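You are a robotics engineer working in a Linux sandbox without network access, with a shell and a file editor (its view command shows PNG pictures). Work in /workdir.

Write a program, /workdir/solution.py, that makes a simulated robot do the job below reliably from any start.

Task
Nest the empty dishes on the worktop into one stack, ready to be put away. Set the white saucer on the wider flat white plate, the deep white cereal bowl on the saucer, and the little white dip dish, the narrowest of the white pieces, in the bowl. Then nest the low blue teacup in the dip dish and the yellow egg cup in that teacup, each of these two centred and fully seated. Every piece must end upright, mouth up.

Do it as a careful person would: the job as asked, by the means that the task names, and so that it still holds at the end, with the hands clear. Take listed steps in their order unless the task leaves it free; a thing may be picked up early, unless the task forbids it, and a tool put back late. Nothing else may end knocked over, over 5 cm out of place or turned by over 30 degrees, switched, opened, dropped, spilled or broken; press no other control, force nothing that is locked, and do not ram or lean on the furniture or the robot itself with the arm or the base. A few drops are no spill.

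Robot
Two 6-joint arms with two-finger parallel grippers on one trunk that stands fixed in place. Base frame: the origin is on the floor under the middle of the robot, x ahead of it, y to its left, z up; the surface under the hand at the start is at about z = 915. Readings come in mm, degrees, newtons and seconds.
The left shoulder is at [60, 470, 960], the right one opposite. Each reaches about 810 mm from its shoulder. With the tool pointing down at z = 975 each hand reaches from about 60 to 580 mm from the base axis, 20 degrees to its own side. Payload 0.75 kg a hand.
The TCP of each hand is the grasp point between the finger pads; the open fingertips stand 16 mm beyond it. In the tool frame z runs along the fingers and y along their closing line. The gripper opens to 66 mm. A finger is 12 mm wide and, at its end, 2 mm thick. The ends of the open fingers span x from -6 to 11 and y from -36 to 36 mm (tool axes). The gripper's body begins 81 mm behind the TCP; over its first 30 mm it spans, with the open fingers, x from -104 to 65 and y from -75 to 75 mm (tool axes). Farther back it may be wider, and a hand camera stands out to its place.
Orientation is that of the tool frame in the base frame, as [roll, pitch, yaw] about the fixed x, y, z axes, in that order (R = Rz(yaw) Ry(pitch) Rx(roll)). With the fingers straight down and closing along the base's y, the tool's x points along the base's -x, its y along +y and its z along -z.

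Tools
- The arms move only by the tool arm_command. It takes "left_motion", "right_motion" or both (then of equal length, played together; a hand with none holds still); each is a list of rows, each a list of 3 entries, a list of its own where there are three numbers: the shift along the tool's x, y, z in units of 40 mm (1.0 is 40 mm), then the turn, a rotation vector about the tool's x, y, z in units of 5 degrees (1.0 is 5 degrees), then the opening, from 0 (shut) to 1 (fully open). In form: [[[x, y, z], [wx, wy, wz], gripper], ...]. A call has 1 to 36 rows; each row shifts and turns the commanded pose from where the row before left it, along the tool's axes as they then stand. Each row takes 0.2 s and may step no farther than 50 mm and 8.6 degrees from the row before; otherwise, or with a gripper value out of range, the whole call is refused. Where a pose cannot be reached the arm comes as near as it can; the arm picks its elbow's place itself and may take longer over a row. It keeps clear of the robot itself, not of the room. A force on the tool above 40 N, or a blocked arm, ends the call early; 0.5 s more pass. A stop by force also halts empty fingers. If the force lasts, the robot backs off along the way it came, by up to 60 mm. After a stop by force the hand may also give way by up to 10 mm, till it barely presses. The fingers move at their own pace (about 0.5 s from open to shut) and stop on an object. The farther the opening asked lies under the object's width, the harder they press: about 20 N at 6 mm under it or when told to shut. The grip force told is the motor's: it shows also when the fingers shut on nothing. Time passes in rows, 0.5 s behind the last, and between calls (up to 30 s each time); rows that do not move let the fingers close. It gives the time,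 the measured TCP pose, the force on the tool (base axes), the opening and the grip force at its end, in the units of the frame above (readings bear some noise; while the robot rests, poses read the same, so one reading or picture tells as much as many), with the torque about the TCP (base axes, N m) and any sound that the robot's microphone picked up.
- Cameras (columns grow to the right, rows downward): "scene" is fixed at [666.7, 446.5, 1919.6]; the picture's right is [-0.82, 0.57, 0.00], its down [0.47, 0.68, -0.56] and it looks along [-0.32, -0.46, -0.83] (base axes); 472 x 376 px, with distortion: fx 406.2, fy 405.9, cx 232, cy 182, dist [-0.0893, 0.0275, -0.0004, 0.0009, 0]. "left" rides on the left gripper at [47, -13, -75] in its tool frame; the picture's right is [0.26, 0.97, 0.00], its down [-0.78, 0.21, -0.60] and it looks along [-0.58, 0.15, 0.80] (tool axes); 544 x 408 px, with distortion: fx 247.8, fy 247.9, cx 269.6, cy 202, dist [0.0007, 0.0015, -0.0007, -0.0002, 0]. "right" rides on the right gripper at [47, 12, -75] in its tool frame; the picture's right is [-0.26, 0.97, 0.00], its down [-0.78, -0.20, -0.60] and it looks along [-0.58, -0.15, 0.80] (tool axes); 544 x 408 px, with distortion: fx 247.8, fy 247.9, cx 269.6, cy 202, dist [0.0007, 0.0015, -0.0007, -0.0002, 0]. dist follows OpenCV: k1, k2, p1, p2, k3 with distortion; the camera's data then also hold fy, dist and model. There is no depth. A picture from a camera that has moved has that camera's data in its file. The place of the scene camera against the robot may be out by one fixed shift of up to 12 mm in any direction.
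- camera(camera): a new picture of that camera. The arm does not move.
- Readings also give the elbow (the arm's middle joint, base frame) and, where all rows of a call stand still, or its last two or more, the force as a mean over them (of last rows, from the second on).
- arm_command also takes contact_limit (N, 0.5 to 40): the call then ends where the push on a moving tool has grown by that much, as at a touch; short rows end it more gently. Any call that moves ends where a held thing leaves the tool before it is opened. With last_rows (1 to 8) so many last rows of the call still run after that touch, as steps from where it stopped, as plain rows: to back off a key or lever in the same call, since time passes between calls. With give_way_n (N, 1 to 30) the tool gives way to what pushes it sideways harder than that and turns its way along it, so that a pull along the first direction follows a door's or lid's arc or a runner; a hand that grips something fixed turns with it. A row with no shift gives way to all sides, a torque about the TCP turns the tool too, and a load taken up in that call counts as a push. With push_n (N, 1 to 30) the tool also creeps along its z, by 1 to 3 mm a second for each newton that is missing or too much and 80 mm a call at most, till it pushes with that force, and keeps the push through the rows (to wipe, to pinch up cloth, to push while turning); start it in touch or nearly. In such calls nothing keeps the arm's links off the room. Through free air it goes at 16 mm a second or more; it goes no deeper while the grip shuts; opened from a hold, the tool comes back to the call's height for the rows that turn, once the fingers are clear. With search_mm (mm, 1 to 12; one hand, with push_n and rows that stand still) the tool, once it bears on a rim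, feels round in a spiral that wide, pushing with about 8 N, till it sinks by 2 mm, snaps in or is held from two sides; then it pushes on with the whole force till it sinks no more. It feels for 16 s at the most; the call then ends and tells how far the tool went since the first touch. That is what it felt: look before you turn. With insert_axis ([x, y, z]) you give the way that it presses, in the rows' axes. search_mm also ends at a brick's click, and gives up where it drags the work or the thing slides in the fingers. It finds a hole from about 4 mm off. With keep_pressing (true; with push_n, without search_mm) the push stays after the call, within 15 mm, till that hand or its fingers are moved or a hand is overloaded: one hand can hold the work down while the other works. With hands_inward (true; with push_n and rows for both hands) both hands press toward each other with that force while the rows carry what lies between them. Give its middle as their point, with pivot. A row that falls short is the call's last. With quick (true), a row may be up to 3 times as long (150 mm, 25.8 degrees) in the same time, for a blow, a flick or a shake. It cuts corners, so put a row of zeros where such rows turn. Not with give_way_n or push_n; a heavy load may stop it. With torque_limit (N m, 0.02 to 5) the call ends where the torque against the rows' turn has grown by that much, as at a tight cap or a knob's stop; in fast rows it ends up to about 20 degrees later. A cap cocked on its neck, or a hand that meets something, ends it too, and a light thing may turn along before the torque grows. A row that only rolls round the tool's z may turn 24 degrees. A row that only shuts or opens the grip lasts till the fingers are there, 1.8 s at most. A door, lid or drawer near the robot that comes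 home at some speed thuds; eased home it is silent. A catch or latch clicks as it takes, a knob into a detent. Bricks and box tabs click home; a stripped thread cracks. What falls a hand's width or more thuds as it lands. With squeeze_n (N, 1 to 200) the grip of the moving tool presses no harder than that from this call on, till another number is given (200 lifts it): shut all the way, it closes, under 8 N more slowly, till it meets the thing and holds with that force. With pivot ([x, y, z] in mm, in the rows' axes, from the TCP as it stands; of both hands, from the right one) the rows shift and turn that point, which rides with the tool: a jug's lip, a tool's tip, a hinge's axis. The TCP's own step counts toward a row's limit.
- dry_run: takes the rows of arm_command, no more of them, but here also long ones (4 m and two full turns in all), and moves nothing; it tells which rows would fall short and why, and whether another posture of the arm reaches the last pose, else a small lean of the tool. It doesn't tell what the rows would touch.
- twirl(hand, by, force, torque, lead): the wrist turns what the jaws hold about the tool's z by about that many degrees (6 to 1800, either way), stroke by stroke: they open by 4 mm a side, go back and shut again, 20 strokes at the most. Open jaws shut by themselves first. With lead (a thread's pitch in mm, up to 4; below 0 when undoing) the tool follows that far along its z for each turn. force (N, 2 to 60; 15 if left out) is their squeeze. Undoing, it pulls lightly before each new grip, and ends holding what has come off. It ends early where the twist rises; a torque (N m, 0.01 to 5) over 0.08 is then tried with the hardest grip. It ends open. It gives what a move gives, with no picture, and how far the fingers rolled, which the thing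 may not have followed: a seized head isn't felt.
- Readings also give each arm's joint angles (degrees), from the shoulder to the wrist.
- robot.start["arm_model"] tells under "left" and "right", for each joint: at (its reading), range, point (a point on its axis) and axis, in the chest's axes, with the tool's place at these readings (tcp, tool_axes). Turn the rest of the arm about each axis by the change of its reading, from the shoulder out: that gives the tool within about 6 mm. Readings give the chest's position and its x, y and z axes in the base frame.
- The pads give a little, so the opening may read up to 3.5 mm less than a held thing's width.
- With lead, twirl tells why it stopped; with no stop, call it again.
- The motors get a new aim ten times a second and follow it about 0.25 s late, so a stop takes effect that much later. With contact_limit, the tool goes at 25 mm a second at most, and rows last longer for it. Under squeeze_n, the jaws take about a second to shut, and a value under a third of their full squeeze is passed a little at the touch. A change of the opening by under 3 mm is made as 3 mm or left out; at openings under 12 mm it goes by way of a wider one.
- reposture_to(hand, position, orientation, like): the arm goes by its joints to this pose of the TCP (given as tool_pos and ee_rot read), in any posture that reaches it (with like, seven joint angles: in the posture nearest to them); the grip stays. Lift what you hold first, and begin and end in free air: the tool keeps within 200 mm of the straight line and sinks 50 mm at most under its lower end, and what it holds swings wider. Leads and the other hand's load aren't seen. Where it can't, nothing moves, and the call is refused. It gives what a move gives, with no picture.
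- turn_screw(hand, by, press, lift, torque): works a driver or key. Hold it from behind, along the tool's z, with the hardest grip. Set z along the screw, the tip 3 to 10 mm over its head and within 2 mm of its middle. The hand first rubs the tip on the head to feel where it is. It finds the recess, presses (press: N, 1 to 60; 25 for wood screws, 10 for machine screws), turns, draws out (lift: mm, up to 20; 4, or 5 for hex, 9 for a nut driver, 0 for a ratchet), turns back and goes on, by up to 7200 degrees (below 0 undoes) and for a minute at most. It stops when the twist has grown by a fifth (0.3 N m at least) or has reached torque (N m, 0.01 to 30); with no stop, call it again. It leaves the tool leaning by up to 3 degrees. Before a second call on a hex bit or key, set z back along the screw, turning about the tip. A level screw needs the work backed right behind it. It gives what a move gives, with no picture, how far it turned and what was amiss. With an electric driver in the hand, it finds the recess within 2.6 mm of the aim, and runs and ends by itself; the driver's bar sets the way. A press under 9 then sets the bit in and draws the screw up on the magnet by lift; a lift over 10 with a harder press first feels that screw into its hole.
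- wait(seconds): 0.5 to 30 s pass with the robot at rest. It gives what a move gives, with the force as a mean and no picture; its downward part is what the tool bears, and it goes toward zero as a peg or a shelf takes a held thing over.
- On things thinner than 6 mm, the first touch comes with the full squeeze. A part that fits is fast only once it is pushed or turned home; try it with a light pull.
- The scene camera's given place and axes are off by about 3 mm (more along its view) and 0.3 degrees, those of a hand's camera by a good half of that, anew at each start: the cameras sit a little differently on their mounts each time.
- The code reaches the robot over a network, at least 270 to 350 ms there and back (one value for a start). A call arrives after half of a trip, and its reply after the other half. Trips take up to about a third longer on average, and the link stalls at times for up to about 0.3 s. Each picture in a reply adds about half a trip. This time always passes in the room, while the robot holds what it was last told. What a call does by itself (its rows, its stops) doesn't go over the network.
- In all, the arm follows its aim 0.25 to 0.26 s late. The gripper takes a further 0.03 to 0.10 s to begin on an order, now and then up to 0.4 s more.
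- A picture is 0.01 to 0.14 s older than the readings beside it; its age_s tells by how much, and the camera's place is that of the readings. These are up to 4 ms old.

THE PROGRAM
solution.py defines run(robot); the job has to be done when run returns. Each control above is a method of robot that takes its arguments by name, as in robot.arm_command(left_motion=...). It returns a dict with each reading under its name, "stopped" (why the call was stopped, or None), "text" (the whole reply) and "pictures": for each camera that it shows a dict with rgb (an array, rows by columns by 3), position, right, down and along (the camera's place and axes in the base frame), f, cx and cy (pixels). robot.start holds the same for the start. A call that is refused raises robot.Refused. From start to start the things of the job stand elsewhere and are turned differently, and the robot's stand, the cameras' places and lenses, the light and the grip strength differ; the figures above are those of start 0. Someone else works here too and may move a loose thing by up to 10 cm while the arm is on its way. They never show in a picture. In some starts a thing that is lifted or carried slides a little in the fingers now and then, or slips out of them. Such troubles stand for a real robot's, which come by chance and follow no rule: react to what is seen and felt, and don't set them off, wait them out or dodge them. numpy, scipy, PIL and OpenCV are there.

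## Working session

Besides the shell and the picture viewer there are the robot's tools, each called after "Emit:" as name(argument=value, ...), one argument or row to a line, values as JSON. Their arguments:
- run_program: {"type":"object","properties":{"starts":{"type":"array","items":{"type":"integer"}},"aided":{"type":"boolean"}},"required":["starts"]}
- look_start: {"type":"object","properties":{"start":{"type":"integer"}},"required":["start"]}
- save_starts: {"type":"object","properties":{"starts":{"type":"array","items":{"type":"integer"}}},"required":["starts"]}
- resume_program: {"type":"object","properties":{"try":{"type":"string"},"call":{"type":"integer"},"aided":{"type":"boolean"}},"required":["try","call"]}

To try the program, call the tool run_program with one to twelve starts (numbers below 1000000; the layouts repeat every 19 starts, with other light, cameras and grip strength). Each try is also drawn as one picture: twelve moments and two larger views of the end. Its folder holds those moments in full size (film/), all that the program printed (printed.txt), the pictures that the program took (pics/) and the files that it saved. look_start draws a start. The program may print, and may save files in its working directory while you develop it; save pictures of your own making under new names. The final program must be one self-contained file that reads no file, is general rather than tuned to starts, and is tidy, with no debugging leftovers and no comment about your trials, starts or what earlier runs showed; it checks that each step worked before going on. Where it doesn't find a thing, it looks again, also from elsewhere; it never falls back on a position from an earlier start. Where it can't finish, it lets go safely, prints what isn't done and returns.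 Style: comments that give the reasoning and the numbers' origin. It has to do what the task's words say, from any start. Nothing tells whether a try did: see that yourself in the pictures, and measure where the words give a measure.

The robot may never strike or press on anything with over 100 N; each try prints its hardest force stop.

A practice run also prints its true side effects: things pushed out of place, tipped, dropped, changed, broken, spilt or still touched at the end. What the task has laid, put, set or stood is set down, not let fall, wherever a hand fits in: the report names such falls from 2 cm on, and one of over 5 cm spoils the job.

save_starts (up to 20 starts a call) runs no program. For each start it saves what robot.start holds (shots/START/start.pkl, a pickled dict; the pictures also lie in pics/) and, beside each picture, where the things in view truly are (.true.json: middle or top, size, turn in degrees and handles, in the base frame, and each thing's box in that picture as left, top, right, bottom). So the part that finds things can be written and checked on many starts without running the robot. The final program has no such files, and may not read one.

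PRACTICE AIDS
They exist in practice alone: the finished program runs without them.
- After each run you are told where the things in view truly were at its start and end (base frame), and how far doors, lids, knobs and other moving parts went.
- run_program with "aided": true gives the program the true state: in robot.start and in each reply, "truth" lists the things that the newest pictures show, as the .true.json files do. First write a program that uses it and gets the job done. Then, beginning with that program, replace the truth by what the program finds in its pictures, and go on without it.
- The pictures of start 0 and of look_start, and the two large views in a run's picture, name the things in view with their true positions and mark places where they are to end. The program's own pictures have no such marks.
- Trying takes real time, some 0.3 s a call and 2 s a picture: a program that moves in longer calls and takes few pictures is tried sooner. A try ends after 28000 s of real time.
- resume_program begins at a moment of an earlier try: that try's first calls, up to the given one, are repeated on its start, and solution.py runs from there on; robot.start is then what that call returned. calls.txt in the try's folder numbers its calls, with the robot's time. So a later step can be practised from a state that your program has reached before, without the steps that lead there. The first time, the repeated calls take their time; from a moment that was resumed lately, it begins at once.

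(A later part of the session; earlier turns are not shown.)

```bash
cd /workdir; wc -l src/*.py; cat src/a_model.py src/b_vision.py
```

```text
  238 src/a_model.py
  328 src/b_vision.py
  226 src/c_arm.py
  293 src/d_plan.py
  334 src/e_job.py
 1419 total
"""Nest the dishes on the worktop into one stack.

Every dish is a body of revolution of known size, so its outline in a picture gives its place and
tilt against that camera.  The scene camera gives first guesses.  The picking hand's own camera
guides the pinch, because the hands truly lie some millimetres and degrees off their readings.
The other hand then watches the stack and the carried dish together, so that the dish is centred
and levelled by what is seen, however it has come to sit in the grip.  Each dish that has been let
go is measured from two sides, and is taken up again if it does not sit.

Units are mm and degrees; poses are 4 x 4 matrices in the base frame, postures six joint angles.
"""
from collections import Counter
from contextlib import suppress
from copy import copy
from dataclasses import dataclass, field, replace
from itertools import islice, product

import cv2
import numpy as np
from numpy.linalg import inv
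from scipy.linalg import block_diag
from scipy.ndimage import gaussian_filter1d
from scipy.spatial.transform import Rotation

TABLE = 915.0  # the worktop's height, as given; each close look corrects the hand against it
X_AXIS, Y_AXIS, UP = np.eye(3)
FLAT = np.array([1.0, 1.0, 0.0])


class Setback(Exception):
    """A step has not worked; the job makes things safe and tries it again."""


class Lost(Exception):
    """The job cannot go on."""


# ---------------------------------------------------------------- geometry

def length(v):
    return np.linalg.norm(v, axis=-1)


def unit(v):
    return v / (length(v)[..., None] + 1e-12)


def turn(vectors):
    """Rotation matrices of rotation vectors."""
    return Rotation.from_rotvec(np.radians(vectors).reshape(-1, 3)).as_matrix().reshape(*np.shape(vectors), 3)


def about(axis, angles):
    return turn(np.multiply.outer(angles, axis))


def turn_vector(M):
    return np.degrees(Rotation.from_matrix(M[:3, :3]).as_rotvec())


def swing(a, b):
    """Rotation vector that takes direction a to direction b by the shortest way."""
    normal = np.cross(a, b)
    return unit(normal) * np.degrees(np.arctan2(length(normal), a @ b))


def wrap(angle):
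    return (angle + 180) % 360 - 180


def heading(v):
    return np.degrees(np.arctan2(v[..., 1], v[..., 0]))


def frame(R, p):
    M = np.zeros(np.broadcast_shapes(np.shape(R)[:-2], np.shape(p)[:-1]) + (4, 4))
    M[..., :3, :3], M[..., :3, 3], M[..., 3, 3] = R, p, 1
    return M


def apply(M, points):
    return points @ M[:3, :3].T + M[:3, 3]


def shifted(M, v):
    return frame(M[..., :3, :3], M[..., :3, 3] + v)


def turned_about(point, vector):
    R = turn(vector)
    return frame(R, point - R @ point)


def circle(radius, z, count=96):
    a = np.linspace(0, 2 * np.pi, count, endpoint=False)
    return np.c_[radius * np.cos(a), radius * np.sin(a), np.full(count, z)]


def grid(half_x, half_y, step, heights=(0,)):
    xs, ys = (np.arange(-int(h / step), int(h / step) + 1) * step for h in (half_x, half_y))
    return np.stack(np.meshgrid(xs, ys, heights), -1).reshape(-1, 3).astype(float)


def doubt_of(across, height, tilt):
    """A doubt is the covariance of a shift in x, y, z and a tilt about x and y."""
    return np.diag([across, across, height, tilt, tilt]) ** 2.0


# ---------------------------------------------------------------- the dishes

WHITE, BLUE, YELLOW = range(3)


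@dataclass(frozen=True)
class Grip:
    """How a dish is held."""
    tips: tuple      # (radius, height) of the point between the fingertips, in the dish's cross-section
    lean: float      # of the fingers, outward from the vertical
    slope: float     # of their way in and out, likewise
    pitch: tuple     # most turn about the closing line: within the stack, and on the bare worktop
    approach: float  # opening on the way in
    release: float   # opening that frees the dish within the stack
    least: float     # a narrower grip has lost the dish
    sag: float = 0   # by which the dish hangs where the fingers cannot lie along its wall


@dataclass(frozen=True, eq=False)
class Shape:
    """A dish's measures, read off side views against its overall size."""
    name: str
    colour: int
    wall: tuple        # outer (radius, height) points of the convex part, up to the rim
    floor: float       # height at which the next dish stands in it
    usual: float       # share of its edges that a good picture bears out; a wrong place gets half that
    lip: float = 0     # the rim's thickness, where its inner edge shows
    ring: tuple = ()   # (radius, height) of one more circle that shows: floor ring or foot
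    handle: float = 0  # how far a handle reaches from the axis
    leeway: float = 0  # how far off the middle of the dish under it it may stand
    grip: Grip = None

    @property
    def radius(self):
        return max(r for r, _ in self.wall)

    @property
    def height(self):
        return self.wall[-1][1]

    @property
    def extent(self):
        return max(self.radius, self.handle)


# All but the egg cup are wider than the jaws' 66 mm, so their wall is pinched.  The fingers are
# wedges: their backs slope by 23 degrees, and that decides what room they need in the stack.
PLATE = Shape("plate", WHITE, ((60, 0), (85, 10), (100, 18.5), (99, 20)), floor=6, usual=0.9)
# The saucer's wall rises at only 28 degrees.  The fingers come 40 degrees over the worktop, so that
# the lower one fits between saucer and plate; the saucer hangs, and the plate levels it again.
SAUCER = Shape("saucer", WHITE, ((34, 0), (45, 4), (62, 11.5), (75, 18.5), (74, 20)), floor=6, usual=0.85,
               ring=(30.3, 5.7), leeway=14, grip=Grip((56, 15.5), 50, 64, (0, 0), 24, 15, 0.4, sag=20))
BOWL = Shape("bowl", WHITE, ((34, 0), (38, 8), (53, 20), (65, 35), (71.4, 51), (74.8, 66.5), (74, 68)), floor=8,
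             usual=0.72, lip=3.5, ring=(32.5, 10), leeway=11, grip=Grip((69, 46), 17, 14, (36, 48), 34, 32, 1))
# The bowl leaves no room for leaning fingers, so the dip dish hangs from steep ones.
DIP_DISH = Shape("dip dish", WHITE, ((24, 0), (33, 8), (40, 18), (42.5, 28.7), (41.5, 30)), floor=8, usual=0.8,
                 lip=3, leeway=11, grip=Grip((38.5, 17), 5, 3, (24, 48), 28, 16, 0.6, sag=10))
TEACUP = Shape("teacup", BLUE, ((22, 0), (24, 5), (32, 18), (38.7, 29), (41, 40), (43, 61), (42, 62)), floor=7,
               usual=0.66, lip=2.5, handle=69, leeway=8, grip=Grip((40.3, 45), 8, 5, (36, 48), 30, 24, 1))
# The egg cup is held across its bowl, near the rim, which comes to stand 7 mm over the teacup's.
EGG_CUP = Shape("egg cup", YELLOW, ((11, 27), (18, 31), (22.5, 37), (24, 45), (25, 61), (24, 62)), floor=32,
                usual=0.75, lip=2.5, ring=(22, 3), leeway=7, grip=Grip((0, 46), 0, 0, (36, 68), 66, 56, 35))
ORDER = (PLATE, SAUCER, BOWL, DIP_DISH, TEACUP, EGG_CUP)

# How far a dish may be from where it is thought to be, against those that it is seen with.
ON_TABLE = doubt_of(0.1, 0.1, 0.1)
IN_STACK = doubt_of(1, 0.4, 0.5)
NUDGED = doubt_of(3, 0.6, 1)
ASKEW = doubt_of(5, 4, 6)
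CARRIED = doubt_of(10, 6, 6)
FALLEN = doubt_of(30, 10, 10)


@dataclass(frozen=True, eq=False)
class Dish:
    shape: Shape
    foot: np.ndarray
    axis: np.ndarray = field(default_factory=lambda: UP)
    doubt: np.ndarray = field(default_factory=lambda: ON_TABLE)  # of the rim's middle
    match: float = 0  # share of the visible edges that the last pictures bore out, against the usual
    seen: float = 0   # share of its edges that were visible in them

    @property
    def pose(self):
        x = unit(np.cross(Y_AXIS, self.axis))
        return frame(np.c_[x, np.cross(self.axis, x), self.axis], self.foot)

    @property
    def top(self):
        return self.foot + self.axis * self.shape.height

    @property
    def middle(self):
        return (self.foot + self.top) / 2

    @property
    def tilt(self):
        return length(swing(self.axis, UP))

    @property
    def spread(self):
        return np.sqrt(self.doubt.diagonal()[:2].max())

    @property
    def plain(self):
        """Whether enough of it showed for its place to be trusted."""
        return self.seen > 0.35 and self.match > 0.7

    @property
    def lowest(self):
        """Height of the lowest point, which for a tilted dish is under its foot's middle."""
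        rings = self.shape.wall + ((self.shape.ring,) if self.shape.ring else ())
        sine = length(self.axis[:2])
        return self.foot[2] + min(min(z * self.axis[2] - r * sine for r, z in rings), 0)

    def moved(self, M):
        return replace(self, foot=apply(M, self.foot), axis=M[:3, :3] @ self.axis)

    def stepped(self, shift, tilt=(0, 0)):
        axis = turn([*tilt, 0]) @ self.axis
        return replace(self, axis=axis, foot=self.top + shift - axis * self.shape.height)

    def skin(self):
        """Points of the outer surface as spheres of no size, for clearance tests."""
        shape = self.shape
        rings = [(shape.wall[0][0], 0), *shape.wall[1:], (shape.extent, shape.height * (0.4 if shape.handle else 1))]
        points = apply(self.pose, np.vstack([circle(r, z, 12) for r, z in rings]))
        return np.c_[points, np.zeros(len(points))]


# ---------------------------------------------------------------- seeing

BINS = 16  # edge directions told apart in the coarse search


class View:
    """One picture, made ready for finding dishes in it."""

    def __init__(self, picture, scale=1.0):
        self.picture, self.scale, self.focal = picture, scale, picture["f"] * scale
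        axes = np.array([picture["right"], picture["down"], picture["along"]]).T
        self.pose = frame(axes, picture["position"])
        self.pivot, self.doubt = self.eye, doubt_of(30, 6, 0.2)  # of the camera's pose against what it sees
        rgb = cv2.resize(picture["rgb"].astype(np.float32), None, fx=scale, fy=scale, interpolation=cv2.INTER_AREA)
        grey = rgb.mean(2)
        self.rows, self.columns = grey.shape
        # The pale worktop fills much of each picture: it sets exposure and white balance.
        level = np.percentile(grey, 80)
        white = np.median(rgb[(grey > 0.8 * min(level, 240)) & (grey < 250)], axis=0)
        rgb *= white.mean() / white
        blue = (rgb[..., 2] - rgb[..., :2].mean(2)) / level
        # Each channel is scaled so that a slope of 1 per pixel is an edge just over the grain.
        self.channels = [(c / grain).astype(np.float32) for c, grain in
                         ((grey / level, 0.008), (np.maximum(blue, 0), 0.02), (np.maximum(-blue, 0), 0.03))]
        # The robot is dark and colourless; nothing is known of what lies behind it.
        dark = (cv2.GaussianBlur(grey, (0, 0), 1.2) < 0.45 * level) & (abs(cv2.GaussianBlur(blue, (0, 0), 1.5)) < 0.05)
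        dark = cv2.morphologyEx(dark.astype(np.uint8), cv2.MORPH_OPEN, np.ones((5, 5), np.uint8))
        self.blind = cv2.dilate(dark, np.ones((7, 7), np.uint8)).astype(bool)
        self.blind[:3] = self.blind[-3:] = self.blind[:, :3] = self.blind[:, -3:] = True
        self.maps = {}

    @property
    def eye(self):
        return self.pose[:3, 3]

    def moved(self, M):
        view = copy(self)
        view.pose, view.pivot = M @ self.pose, apply(M, self.pivot)
        return view

    def shifted(self, v):
        return self.moved(shifted(np.eye(4), v))

    def project(self, points):
        local = (points - self.eye) @ self.pose[:3, :3]
        depth = np.maximum(local[..., 2], 1.0)
        x, y = local[..., 0] / depth, local[..., 1] / depth
        k1, k2, p1, p2, k3 = self.picture["dist"]
        r2 = np.minimum(x * x + y * y, 2.5)  # the polynomial holds only as far as the corners
        k = 1 + r2 * (k1 + r2 * (k2 + r2 * k3))
        u = self.picture["f"] * (x * k + 2 * p1 * x * y + p2 * (r2 + 2 * x * x)) + self.picture["cx"]
        v = self.picture["fy"] * (y * k + p1 * (r2 + 2 * y * y) + 2 * p2 * x * y) + self.picture["cy"]
        return np.clip((np.stack([u, v], -1) + 0.5) * self.scale - 0.5, -3000, 3000)

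    def index(self, pixels):
        whole = np.rint(pixels).astype(int)
        return np.clip(whole[..., 1], 0, self.rows - 1), np.clip(whole[..., 0], 0, self.columns - 1)

    def shows(self, point, border=0):
        u, v = self.project(point)
        return -border < u < self.columns + border and -border < v < self.rows + border

    def edge_maps(self, channel):
        """For each direction, how far each pixel is more of a falling edge than its surroundings."""
        if channel not in self.maps:
            image = self.channels[channel]
            # Taking off the broad blur leaves sharp edges and drops soft shadows.
            gy, gx = np.gradient(cv2.GaussianBlur(image, (0, 0), 1) - cv2.GaussianBlur(image, (0, 0), 4))
            maps = []
            for c, s, _ in circle(1, 0, BINS).astype(np.float32):
                edge = np.tanh(np.maximum(-(gx * c + gy * s) - abs(gy * c - gx * s), 0))
                edge = cv2.GaussianBlur(edge, (0, 0), 1.2)
                maps.append((edge - cv2.blur(edge, (21, 21))) * ~self.blind)
            self.maps[channel] = np.array(maps)
        return self.maps[channel]

    def outline(self, dish):
        """The points of the dish that make its silhouette."""
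        points = apply(dish.pose, np.vstack([circle(r, z) for r, z in dish.shape.wall]))
        rays = points - self.eye
        ahead = unit(rays.mean(0))
        across = unit(np.cross(ahead, self.pose[:3, 1]))
        flat = np.c_[rays @ across, rays @ np.cross(ahead, across)] / np.maximum(rays @ ahead, 1)[:, None]
        return points[cv2.convexHull(flat.astype(np.float32), returnPoints=False).ravel()]

    def behind(self, points, dish):
        """Which points fall on the dish's silhouette, or within 3 pixels of it."""
        hull = self.project(self.outline(dish)).astype(np.float32)
        return np.array([cv2.pointPolygonTest(hull, p, True) > -3 for p in self.project(points).tolist()], bool)

    def under_rim(self, points, dish):
        """Which points in the dish are hidden by its near wall."""
        local, eye = apply(inv(dish.pose), points), apply(inv(dish.pose), self.eye)
        rise = dish.shape.height - local[:, 2]
        at_rim = local + (eye - local) * (rise / np.maximum(eye[2] - local[:, 2], 1e-3))[:, None]
        return (rise > 0) & (length(at_rim[:, :2]) > dish.shape.radius - 6)

    def trace(self, loop, spacing):
        """Points spaced evenly in the picture along a closed curve, and its outward normals there."""
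        loop = np.vstack([loop, loop[:1]])
        pixels = self.project(loop)
        inside = np.clip(pixels, -60, [self.columns + 60, self.rows + 60])
        arc = np.r_[0, np.cumsum(length(np.diff(inside, axis=0)) + 1e-6)]
        marks = np.linspace(0, arc[-1], max(int(arc[-1] / spacing), 16), endpoint=False)
        before, points, after = (np.stack([np.interp((marks + d) % arc[-1], arc, c) for c in loop.T], 1)
                                 for d in (-1.5, 0, 1.5))
        along = unit(self.project(after) - self.project(before))
        sense = np.sign(np.sum(pixels[:-1, 0] * pixels[1:, 1] - pixels[:-1, 1] * pixels[1:, 0]))
        return points, sense * np.c_[along[:, 1], -along[:, 0]]

    def edges(self, dish, company, spacing=3):
        """The edges that the dish should show: points, normals, weights and channels; then its weight if it stood alone.

        The two weights are for a channel that falls along the normal and for one that
        rises.  A lip catches more light than what lies on either side of it, as a rule.
        """
        shape, to_dish = dish.shape, inv(dish.pose)
        eye = apply(to_dish, self.eye)
        from_above = eye[2] > shape.height + 8
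        parts = []

        def near(points):
            return unit(apply(to_dish, points)[:, :2]) @ eye[:2] > 0.6 * shape.radius

        def add(points, normals, keep, weights, channel):
            count = len(points[keep])
            parts.append((points[keep], normals[keep], np.tile(weights, (count, 1)), np.full(count, channel)))

        points, normals = self.trace(self.outline(dish), spacing)
        if shape.colour == WHITE:
            add(points, normals, slice(None), (1, 0.6), WHITE)
        else:  # the cups are pale inside, and their far lip is too thin to show colour
            lip = (apply(to_dish, points)[:, 2] > shape.height - 1.5) & from_above
            add(points, normals, ~lip, (1, 0), shape.colour)
            add(points, normals, lip, (0.3, 0.6), WHITE)
        if shape.lip and from_above:
            inner = apply(dish.pose, circle(shape.radius - shape.lip, shape.height - 0.5))
            points, normals = self.trace(inner, spacing)
            add(points, -normals, near(points), (1, 0), shape.colour)
            if shape.colour == WHITE:
                add(points, -normals, ~near(points), (0.6, 0), WHITE)
        if shape.ring:
            points, normals = self.trace(apply(dish.pose, circle(*shape.ring)), spacing)
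            if shape.colour == WHITE:
                add(points, normals, ~self.under_rim(points, dish), (0.5, 0.3), WHITE)
            else:
                add(points, normals, near(points) & ~self.behind(points, dish), (1, 0), shape.colour)
        points, normals, weights, channels = (np.concatenate(p) for p in zip(*parts))
        keep = np.ones(len(points), bool)
        for other in company:
            if other.shape is not shape and length((other.foot - dish.foot)[:2]) < other.shape.radius + shape.radius:
                keep &= ~(self.behind if other.foot[2] > dish.foot[2] else self.under_rim)(points, other)
        return points[keep], normals[keep], weights[keep], channels[keep], weights.max(1).sum()

    def scan(self, dishes, shifts, company):
        """Mean edge evidence for the dishes, moved together by each of these small shifts."""
        evidence, total = np.zeros(len(shifts)), 1e-9
        size = max(np.ptp(self.project(self.outline(d)), axis=0).max() for d in dishes)
        for dish in dishes:
            points, normals, weights, channels, _ = self.edges(dish, company, np.clip(size / 14, 3, 15))
            way = np.rint(np.arctan2(normals[:, 1], normals[:, 0]) / (2 * np.pi) * BINS).astype(int)
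            rows, columns = self.index(self.project(points + shifts[:, None]))
            for channel in set(channels):
                m, maps = channels == channel, self.edge_maps(channel)
                falling, rising = (maps[(way[m] + k) % BINS, rows[:, m], columns[:, m]] for k in (0, BINS // 2))
                evidence += np.maximum(falling * weights[m, 0], rising * weights[m, 1]).sum(1)
            total += weights.max(1).sum()
        return evidence / total

    def search(self, dishes, half_x, half_y, half_z=0, company=(), count=4):
        """The likeliest shifts of a group of dishes, best first."""
        middle = dishes[0].top
        distance = length(middle - self.eye)
        pixel = distance / self.focal
        # Where the height is in doubt too, the plane that is searched is tipped toward the camera.
        plane = turn(swing(UP, (self.eye - middle) * [half_z ** 2, half_z ** 2, half_x ** 2])).T
        # An outline keeps its form over a patch of about a tenth of its distance.
        step = 1.7 * pixel
        patch = grid(*[min(0.06 * distance, half_x)] * 2, step, (-half_z, 0, half_z) if half_z > 5 else (0,))
        pitch = np.ptp(patch[:, 0]) + step
        shifts, evidence, patch = [np.zeros((1, 3))], [np.zeros(1)], patch @ plane
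        for cell in grid(half_x + 0.4 * pitch, half_y + 0.4 * pitch, pitch) @ plane:
            if self.shows(middle + cell, border=dishes[0].shape.radius / pixel):
                there = [d.stepped(cell) for d in dishes]
                shifts.append(cell + patch)
                evidence.append(self.scan(there, patch, [*there, *(d for d in company if d not in dishes)]))
        shifts, evidence, best = np.vstack(shifts), np.concatenate(evidence), []
        for _ in range(count):
            best.append(shifts[evidence.argmax()])
            evidence[length(shifts - best[-1]) < 7 * pixel] = -1
        return best

    def measure(self, dish, company, reach):
        """Find the true edge within `reach` pixels of each expected one.

        Returns the points, the pixels by which each mm in x, y, z moves their edge, the offsets and
        the strengths; then the weight of the edges that are borne out, visible and expected.
        """
        points, normals, weights, channels, expected = self.edges(dish, company)
        pixels = self.project(points)
        free = ~self.blind[self.index(pixels)]
        points, normals, weights, channels, pixels = (a[free] for a in (points, normals, weights, channels, pixels))
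        if not len(points):
            return points, points, np.zeros(0), np.zeros(0), (0, 0, expected)
        steps = np.arange(-int(2 * reach) - 12, int(2 * reach) + 13) / 2
        lines = pixels[:, None] + steps[:, None] * normals[:, None]
        along = np.c_[-normals[:, 1], normals[:, 0]][:, None]
        profiles = np.zeros(lines.shape[:2])
        for channel, k in product(set(channels), range(-2, 3)):  # a mean along the edge quiets the grain
            m = channels == channel
            profiles[m] += cv2.remap(self.channels[channel], (lines + k * along)[m].astype(np.float32), None,
                                     cv2.INTER_LINEAR, borderMode=cv2.BORDER_REPLICATE) / 5
        sharp, broad = (gaussian_filter1d(profiles, s, axis=1, order=1) for s in (1.6, 8))
        fall = (2 * (broad - sharp) * ~self.blind[self.index(lines)])[:, 11:-11]
        left, size, right = abs(fall[:, :-2]), abs(fall[:, 1:-1]), abs(fall[:, 2:])
        steps = steps[12:-12]
        strength = ((size >= left) & (size > right)) * np.tanh(0.6 * size ** 2)
        strength *= np.where(fall[:, 1:-1] > 0, weights[:, :1], weights[:, 1:])
        best = np.arange(len(points)), (strength * np.exp(-(steps / reach) ** 2)).argmax(1)
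        # The top of a parabola through the peak gives the fraction of a step.
        fraction = (right - left)[best] / np.maximum((2 * size - left - right)[best], 1e-9)
        offsets, strength = steps[best[1]] + 0.25 * np.clip(fraction, -1, 1), strength[best]
        rates = ((self.project(points + 0.1 * np.eye(3)[:, None]) - pixels) * normals).sum(2).T / 0.1
        borne_out = (strength * np.exp(-(offsets / 1.2) ** 2)).sum()
        return points, rates, offsets, strength, (borne_out, weights.max(1).sum(), expected)

    def bare(self, spots, radius, dishes):
        """Which spots of the worktop show no edge of anything within this radius, the known dishes aside."""
        sharp, broad = (cv2.GaussianBlur(self.channels[WHITE], (0, 0), s) for s in (1, 2))
        busy = (abs(sharp - broad) > 3).astype(np.uint8)
        for dish in dishes:
            hull = cv2.convexHull(self.project(dish.skin()[:, :3]).astype(np.int32))
            cv2.polylines(cv2.fillConvexPoly(busy, hull, 0), [hull], True, 0, thickness=16)
        patch = grid(radius, radius, 4)
        return (busy | self.blind)[self.index(self.project(spots[:, None] + patch[length(patch) < radius]))].mean(1) < 0.05

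    def handle_bearing(self, cup):
        """Where the cup's handle points: the bearing whose loop is blue, or else hidden behind the cup."""
        loop = np.array([[50, 0, 54], [58, 0, 54], [64, 0, 48], [65.5, 0, 40], [61, 0, 30], [52, 0, 23], [44, 0, 19]])
        bearings, scores = np.arange(0, 360, 5), []
        for bearing in bearings:
            points = apply(cup.pose, loop @ about(UP, bearing).T)
            at = self.index(self.project(points))
            blue = np.clip(self.channels[BLUE][at] / 4, 0, 1)
            scores.append(np.where(self.behind(points, cup) | self.blind[at], 0.4, blue).mean())
        return bearings[gaussian_filter1d(scores, 1.5, mode="wrap").argmax()]


@dataclass(frozen=True)
class Sighting:
    """Dishes that stand together, and the pictures that show them.

    The dishes are the datum: it is the cameras that are moved to fit, and each dish only within its doubt.
    """
    views: list
    dishes: list
    doubt: np.ndarray = None  # that the fit leaves of the last camera's pose

    @property
    def rating(self):
        """How well the pictures bear out the dishes; each counts by how much of it is in sight."""
        return sum(d.match * d.seen for d in self.dishes) / max(sum(d.seen for d in self.dishes), 0.4)

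    def sure(self, least=0.7):
        """Whether the group is there, and above all its last dish."""
        last = self.dishes[-1]
        return self.rating > least and last.match > least - 0.1 and last.seen > 0.15

    def shifted(self, v):
        return replace(self, views=[view.shifted(v) for view in self.views], dishes=[d.stepped(v) for d in self.dishes])

    def as_from(self, view):
        """The dishes, where they are if the last camera stands where it was thought to."""
        return self.shifted((view.eye - self.views[-1].eye) * FLAT).dishes

    def stepped(self, steps):
        views = [view.moved(shifted(turned_about(view.pivot, [*step[3:], 0]), step[:3]))
                 for view, step in zip(self.views, steps)]
        return Sighting(views, [d.stepped(step[:3], step[3:]) for d, step in zip(self.dishes, steps[len(views):])])

    def fitted(self, widest=5):
        """Cameras and dishes, fitted to the edges by robust least squares within an ever narrower band."""
        def motion(points, rates, pivot):
            return np.c_[rates, np.radians(np.cross(points - pivot, rates))[:, :2]]

        prior = inv(block_diag(*(thing.doubt for thing in self.views + self.dishes)))
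        x = np.zeros(len(prior))
        for reach in (*np.geomspace(widest, 2, int(widest / 2) + 3), 2, 2):
            now, rows, tallies = self.stepped(x.reshape(-1, 5)), [], np.zeros((len(self.dishes), 3))
            for (v, view), (i, dish) in product(enumerate(now.views), enumerate(now.dishes)):
                points, rates, offsets, strength, tally = view.measure(dish, now.dishes, reach)
                J = np.zeros((len(points), len(x) // 5, 5))
                J[:, v], J[:, len(now.views) + i] = -motion(points, rates, view.pivot), motion(points, rates, dish.top)
                rows.append((J.reshape(-1, len(x)), offsets, strength))
                tallies[i] += tally
            J, offsets, strength = (np.concatenate(r) for r in zip(*rows))
            step = np.zeros(len(x))
            for _ in range(4):
                # Neighbouring points err together, so each counts as less sure than it is.
                w = strength / (1 + ((offsets - J @ step) / (0.3 * reach)) ** 2) / (0.8 * reach) ** 2
                doubt = inv(J.T @ (J * w[:, None]) + prior)
                step = doubt @ (J.T @ (w * offsets) - prior @ x)
            x += step
        now, last = self.stepped(x.reshape(-1, 5)), slice(5 * len(self.views) - 5, 5 * len(self.views))
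        dishes = [replace(d, match=borne_out / max(visible, 10) / d.shape.usual, seen=visible / max(expected, 1))
                  for d, (borne_out, visible, expected) in zip(now.dishes, tallies)]
        return Sighting(now.views, dishes, doubt[last, last])


def best_of(sightings):
    return max(sightings, key=lambda sighting: sighting.rating)


def locate(view, dishes, half):
    """Find a group of dishes within `half` mm of where it is thought to be, then each doubtful one in it."""
    firm = [d for d in dishes if d.spread < 6]
    shifts = view.search(firm, half, half, min(half / 2, 8) * (half < 60), dishes, 3 if half > 15 else 1)
    found = best_of(Sighting([view.shifted(-shift)], dishes).fitted() for shift in shifts)
    for i, dish in reversed(list(enumerate(dishes))):
        # A dish that others hide would only be drawn to their edges.
        if dish.spread > 2 and (dish is dishes[-1] or found.dishes[i].seen > 0.35):
            shifts = found.views[0].search([dish], *[4 * dish.spread] * 2, 0, found.dishes, 1 + int(dish.spread / 5))
            others = (replace(found, dishes=[*found.dishes[:i], dish.stepped(shift), *found.dishes[i + 1:]])
                      for shift in shifts if length(dish.top + shift - found.dishes[i].top) > 2)
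            found = best_of([found, *(other.fitted(4) for other in others)])
    return found
```

```bash
cd /workdir; cat src/c_arm.py
```

```text
# ---------------------------------------------------------------- the arms

UPPER_ARM, FOREARM, HAND = 305.9, 300.0, 200.0  # between the axes in arm_model
CRANK = 11.31    # the upper arm leans this far forward when the shoulder reads zero
# The joints' friction reads as a force of 11.5 N over the sine of half the elbow's bend.  With the wrist
# this far from the shoulder, that is 37 N; a straighter arm would be stopped at 40 N in free air.
LONGEST = 576.0
FULL_OPENING = 66.0
TIPS = np.array([0, 0, 16.0])                            # the fingertips in the tool frame
FLANGE = np.array([[0, 0, 1], [0, 1, 0], [-1, 0, 0.0]])  # tool axes when all wrist joints read zero
DOWNWARD = np.diag([-1.0, 1, -1])                        # tool axes with the fingers straight down
# The joints' ranges in arm_model, less a margin, and short of the stretched elbow and of the straight
# wrist, where the arm loses a freedom.  Work is planned well inside, to leave room for corrections.
END_STOPS = np.array([[-170, -100, 41, -170, 8, -170], [170, 67, 175, 170, 124, 170]])
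PLANNED = np.array([[-140, -90, 47, -140, 14, -158], [140, 62, 162, 140, 120, 158]])
# A joint moves only once its command leads it by about this much, and gravity adds to the lead.
# Both are taken from commands against readings, the friction a quarter short so as not to overshoot.
FRICTION = np.array([0.1, 0.1, 0.5, 0.1, 0.25, 0.1])
FRICTION_BY_REACH = np.array([0, 0.002, 0, 0, 0, 0])  # the shoulder's grows with its load: per mm out to the wrist
SAG = np.array([[-1, -3, -2.5, -2, -2, -2], [1, 1, 1.5, 2, 2, 2]])
OFFSETS = np.diag([1.5, 1.5, 1.5, 2.5, 1.5, 2.5]) ** 2  # covariance of the joints' errors: the told 2 to 6 degrees in all
LASTING = 0.96  # the share of those errors that is left from one look to the next, as posture and load change
# Spheres (x, y, z, radius) in the tool frame.  A finger, as measured in the other hand's pictures,
# with y from its inner face; then from the given spans the rail, the camera, the motor and the wrist.
FINGER = np.array([(0, 1, 13, 3), (0, 4, 0, 7), (7, 9, -20, 9), (-7, 9, -20, 9), (13, 13, -45, 13), (-13, 13, -45, 13)])
BODY = np.array([(0, y, -96, 17) for y in (-60, -30, 0, 30, 60)]
                + [(48, 0, -85, 18), (-45, 0, -115, 25), (-78, 0, -112, 28), (0, 0, -135, 35), (0, 0, -195, 42)])


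def strain(postures):
    """How awkward postures are: zero when easy, infinite outside the planned ranges."""
    margins = np.minimum(postures - PLANNED[0], PLANNED[1] - postures) / [20, 15, 20, 40, 20, 30]
    return np.where((margins < 0).any(-1), np.inf, (np.maximum(1 - margins, 0) ** 2).sum(-1))


def subdivided(postures, step):
    """The way through these postures, with no joint turning by more than a step at a time."""
    parts = [np.linspace(a, b, int(abs(b - a).max() / step) + 2)[1:] for a, b in zip(postures, postures[1:])]
    return np.vstack([postures[0], *parts])


def carried(poses, spheres):
    """Spheres of the tool frame, in the base frame at each of these poses."""
    centres = spheres[:, :3] @ poses[..., :3, :3].swapaxes(-1, -2) + poses[..., None, :3, 3]
    return np.concatenate([centres, np.broadcast_to(spheres[:, 3:], (*centres.shape[:-1], 1))], -1)


def apart(spheres, others):
    """The least distance of each set of spheres from these others."""
    return (length(spheres[..., None, :3] - others[:, :3]) - spheres[..., 3:] - others[:, 3]).min((-1, -2))


class Arm:
    """One arm.  Its methods deal in true postures and poses, as far as the hand's camera has shown them."""

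    def __init__(self, robot, side):
        self.robot, self.side = robot, side
        self.read(robot.start)
        self.shoulder = np.add(robot.start["chest position"], robot.start["arm_model"][side]["point"][1])
        self.rest = self.joints(frame(DOWNWARD, self.shoulder + [190, 0, 215]))  # high over the top's edge
        self.mount = inv(self.reading) @ View(robot.start["pictures"][side]).pose
        self.offsets = np.zeros(6)  # of the true joint angles from their readings
        self.doubt = OFFSETS
        self.command = None         # the posture that the next row starts from, where that is known
        self.play = np.zeros(6)     # the part of each joint's lead that friction takes
        self.opening = FULL_OPENING
        self.load = None            # the held dish, in the tool frame

    def read(self, reply):
        self.width, self.angles = reply[self.side + "_grip_width"], reply[self.side + "_joint angles"]
        R = Rotation.from_euler("xyz", reply[self.side + "_ee_rot"], degrees=True).as_matrix()
        self.reading = frame(R, reply[self.side + "_tool_pos"])

    @property
    def holding(self):
        return self.load is not None and self.width >= self.load.shape.grip.least

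    @property
    def posture(self):
        return self.joints(self.reading) + self.offsets

    @property
    def pose(self):
        return self.tool(self.posture)

    @property
    def eye(self):
        return (self.pose @ self.mount)[:3, 3]

    def chain(self, postures):
        """Where elbow and wrist are in these postures, and the tool's poses."""
        q = np.moveaxis(postures, -1, 0)
        R = about(UP, q[0])
        elbow = self.shoulder + R @ about(Y_AXIS, q[1] + CRANK) @ UP * UPPER_ARM
        R = R @ about(Y_AXIS, q[1] + q[2] - 90)
        wrist = elbow + R @ X_AXIS * FOREARM
        R = R @ about(X_AXIS, q[3]) @ about(Y_AXIS, q[4]) @ about(X_AXIS, q[5]) @ FLANGE
        return elbow, wrist, frame(R, wrist + R @ UP * HAND)

    def tool(self, postures):
        return self.chain(postures)[2]

    def joints(self, poses):
        """The elbow-up postures that put the tool at these poses, or stretch the arm toward them."""
        way = poses[..., :3, 3] - HAND * poses[..., :3, 2] - self.shoulder
        span = np.clip(length(way), 60, UPPER_ARM + FOREARM - 1)
        at_shoulder, at_elbow = np.degrees(np.arccos([
            (UPPER_ARM ** 2 + span ** 2 - FOREARM ** 2) / (2 * UPPER_ARM * span),
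            (UPPER_ARM ** 2 + FOREARM ** 2 - span ** 2) / (2 * UPPER_ARM * FOREARM)]))
        yaw = heading(way)
        shoulder = np.degrees(np.arccos(unit(way)[..., 2])) - at_shoulder - CRANK
        elbow = 180 - at_elbow + CRANK
        W = about(Y_AXIS, 90 - shoulder - elbow) @ about(UP, -yaw) @ poses[..., :3, :3] @ FLANGE.T
        wrist = (np.arctan2(W[..., 1, 0], -W[..., 2, 0]), np.arccos(np.clip(W[..., 0, 0], -1, 1)),
                 np.arctan2(W[..., 0, 1], W[..., 0, 2]))
        return np.stack([yaw, shoulder, elbow, *np.degrees(wrist)], -1)

    def eased(self, poses, most=15):
        """These poses, with the hand leant toward the shoulder by up to so many degrees where they are out of reach."""
        way, fingers = poses[..., :3, 3] - self.shoulder, poses[..., :3, 2]
        cosines = (length(way) ** 2 + HAND ** 2 - LONGEST ** 2) / (2 * HAND * length(way)), (unit(way) * fingers).sum(-1)
        allowed, angle = np.degrees(np.arccos(np.clip(cosines, -1, 1)))
        lean = unit(np.cross(fingers, way)) * np.clip(angle - allowed, 0, most)[..., None]
        return frame(turn(lean) @ poses[..., :3, :3], poses[..., :3, 3])

    def nudged(self, postures, shifts):
        """The postures that shift the tool like this, as far as the joints allow."""
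        change = wrap(self.joints(self.eased(shifted(self.tool(postures), shifts))) - postures)
        return np.clip(postures + change, *(END_STOPS + [[2], [-2]]))

    def spheres(self, postures, opening=FULL_OPENING, load=None):
        """The load, the fingers, the gripper's body and the arm in these postures, as spheres."""
        elbow, wrist, poses = self.chain(postures)
        finger = FINGER + [0, opening / 2, 0, 0]
        hand = np.vstack([*([load.skin()] if load else []), finger, finger * [1, -1, 1, 1], BODY])
        links = np.stack([(self.shoulder + elbow) / 2, *np.linspace(elbow, wrist, 5)[:-1]], -2)
        return np.concatenate([carried(poses, hand), np.insert(links, 3, 45, -1)], -2)

    def send(self, commands=()):
        """Command these postures, a row or more to each; with none, only the fingers move."""
        if self.command is None:  # rows are steps, so the pose that they start from has to be pinned
            self.command, self.play = self.joints(self.reading), np.zeros(6)
            rotation = Rotation.from_matrix(self.reading[:3, :3]).as_euler("xyz", degrees=True)
            self.robot.reposture_to(hand=self.side, position=self.reading[:3, 3].tolist(),
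                                    orientation=rotation.tolist(), like=self.angles)
        postures = subdivided([self.command, *(commands if len(commands) else [self.command])], 4)
        poses = self.tool(postures)
        rows = []
        for step in inv(poses[:-1]) @ poses[1:]:
            shift, twist = step[:3, 3], turn_vector(step)
            count = int(max(length(shift) / 45, length(twist) / 8)) + 1
            for i in range(count):
                rows.append([(shift @ turn(twist * i / count) / count / 40).tolist(), (twist / count / 5).tolist(),
                             self.opening / FULL_OPENING])
        self.command = None
        for first in range(0, len(rows), 36):
            reply = self.robot.arm_command(**{self.side + "_motion": rows[first:first + 36]})
            self.read(reply)
            short = [key for key in reply if key.startswith(self.side + " hand")]
            if reply["stopped"] or short:
                raise Setback(reply["stopped"] or short[0])
            if self.load and not self.holding:
                raise Setback(f"the {self.load.shape.name} has slipped out")
        self.command = postures[-1]

    def follow(self, postures):
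        """Pass through these postures, leading each joint by what gravity and friction take from it.

        The lead is bounded, so a hand that is held up presses only lightly.
        """
        if self.command is None:
            self.send()
        sag = np.clip(self.command - self.joints(self.reading) - self.play, *SAG)
        commands = []
        for before, q in zip([self.posture, *postures], postures):
            friction = FRICTION + FRICTION_BY_REACH * length((self.chain(q)[1] - self.shoulder) * FLAT)
            self.play = np.clip(self.play + 6 * (q - before), -friction, friction)
            commands.append(np.clip(q - self.offsets + sag + self.play, *END_STOPS))
        self.send(commands)

    def open_to(self, opening, steps=1):
        for between in np.linspace(self.opening, opening, steps + 1)[1:]:
            self.opening = float(between)
            self.send()

    def reach(self, goal, within=1.0, tries=5, step=8):
        """Go straight to a pose, adding again and again what the soft joints leave; returns what is left."""
        goal = self.eased(goal)
        for tried in range(tries + 1):
            pose = self.pose
            way, twist = goal[:3, 3] - pose[:3, 3], turn_vector(goal @ inv(pose))
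            if max(length(way), length(twist)) < within or tried == tries:
                return length(way)
            shares = np.linspace(0, 1, int(max(length(way) / step, length(twist) / 3)) + 2)[1:, None]
            postures = self.joints(frame(turn(twist * shares) @ pose[:3, :3], pose[:3, 3] + way * shares))
            self.follow(self.posture + wrap(postures - self.posture))

    def picture(self, doubt, scale=1.0):
        """A new picture, placed where the camera is believed to be."""
        view = View(self.robot.camera(camera=self.side)["pictures"][self.side], scale)
        self.reading = view.pose @ inv(self.mount)
        view.pose, view.pivot, view.doubt = self.pose @ self.mount, self.pose[:3, 3], doubt
        return view

    def learn(self, found):
        """Revise the joints' offsets by this hand's picture of some dishes; a step of a Kalman filter.

        The picture gives height and tilt against the worktop.  Across it the dishes are known only
        roughly; returns the shift that takes them to where this hand finds them.
        """
        def miss(posture, point):
            M = self.tool(posture) @ self.mount @ inv(view.pose)
            return np.r_[apply(M, point) - point, swing(UP, M[:3, 2])[:2]]

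        view, spot = found.views[-1], found.dishes[0].foot
        self.offsets, self.doubt = LASTING * self.offsets, OFFSETS + LASTING ** 2 * (self.doubt - OFFSETS)
        posture = self.posture
        now = miss(posture, view.pivot)
        J = np.array([miss(posture + nudge, view.pivot) - now for nudge in np.eye(6)]).T
        # A dish that is far from where it was has been moved, and says nothing about the hand's place.
        noise = found.doubt + doubt_of(10 if length(miss(posture, spot)[:2]) < 35 else 1000, 1, 0.4)
        gain = self.doubt @ J.T @ inv(J @ self.doubt @ J.T + noise)
        self.offsets, self.doubt = self.offsets - gain @ now, self.doubt - gain @ J @ self.doubt
        return miss(self.posture, spot)[:3] * FLAT
```

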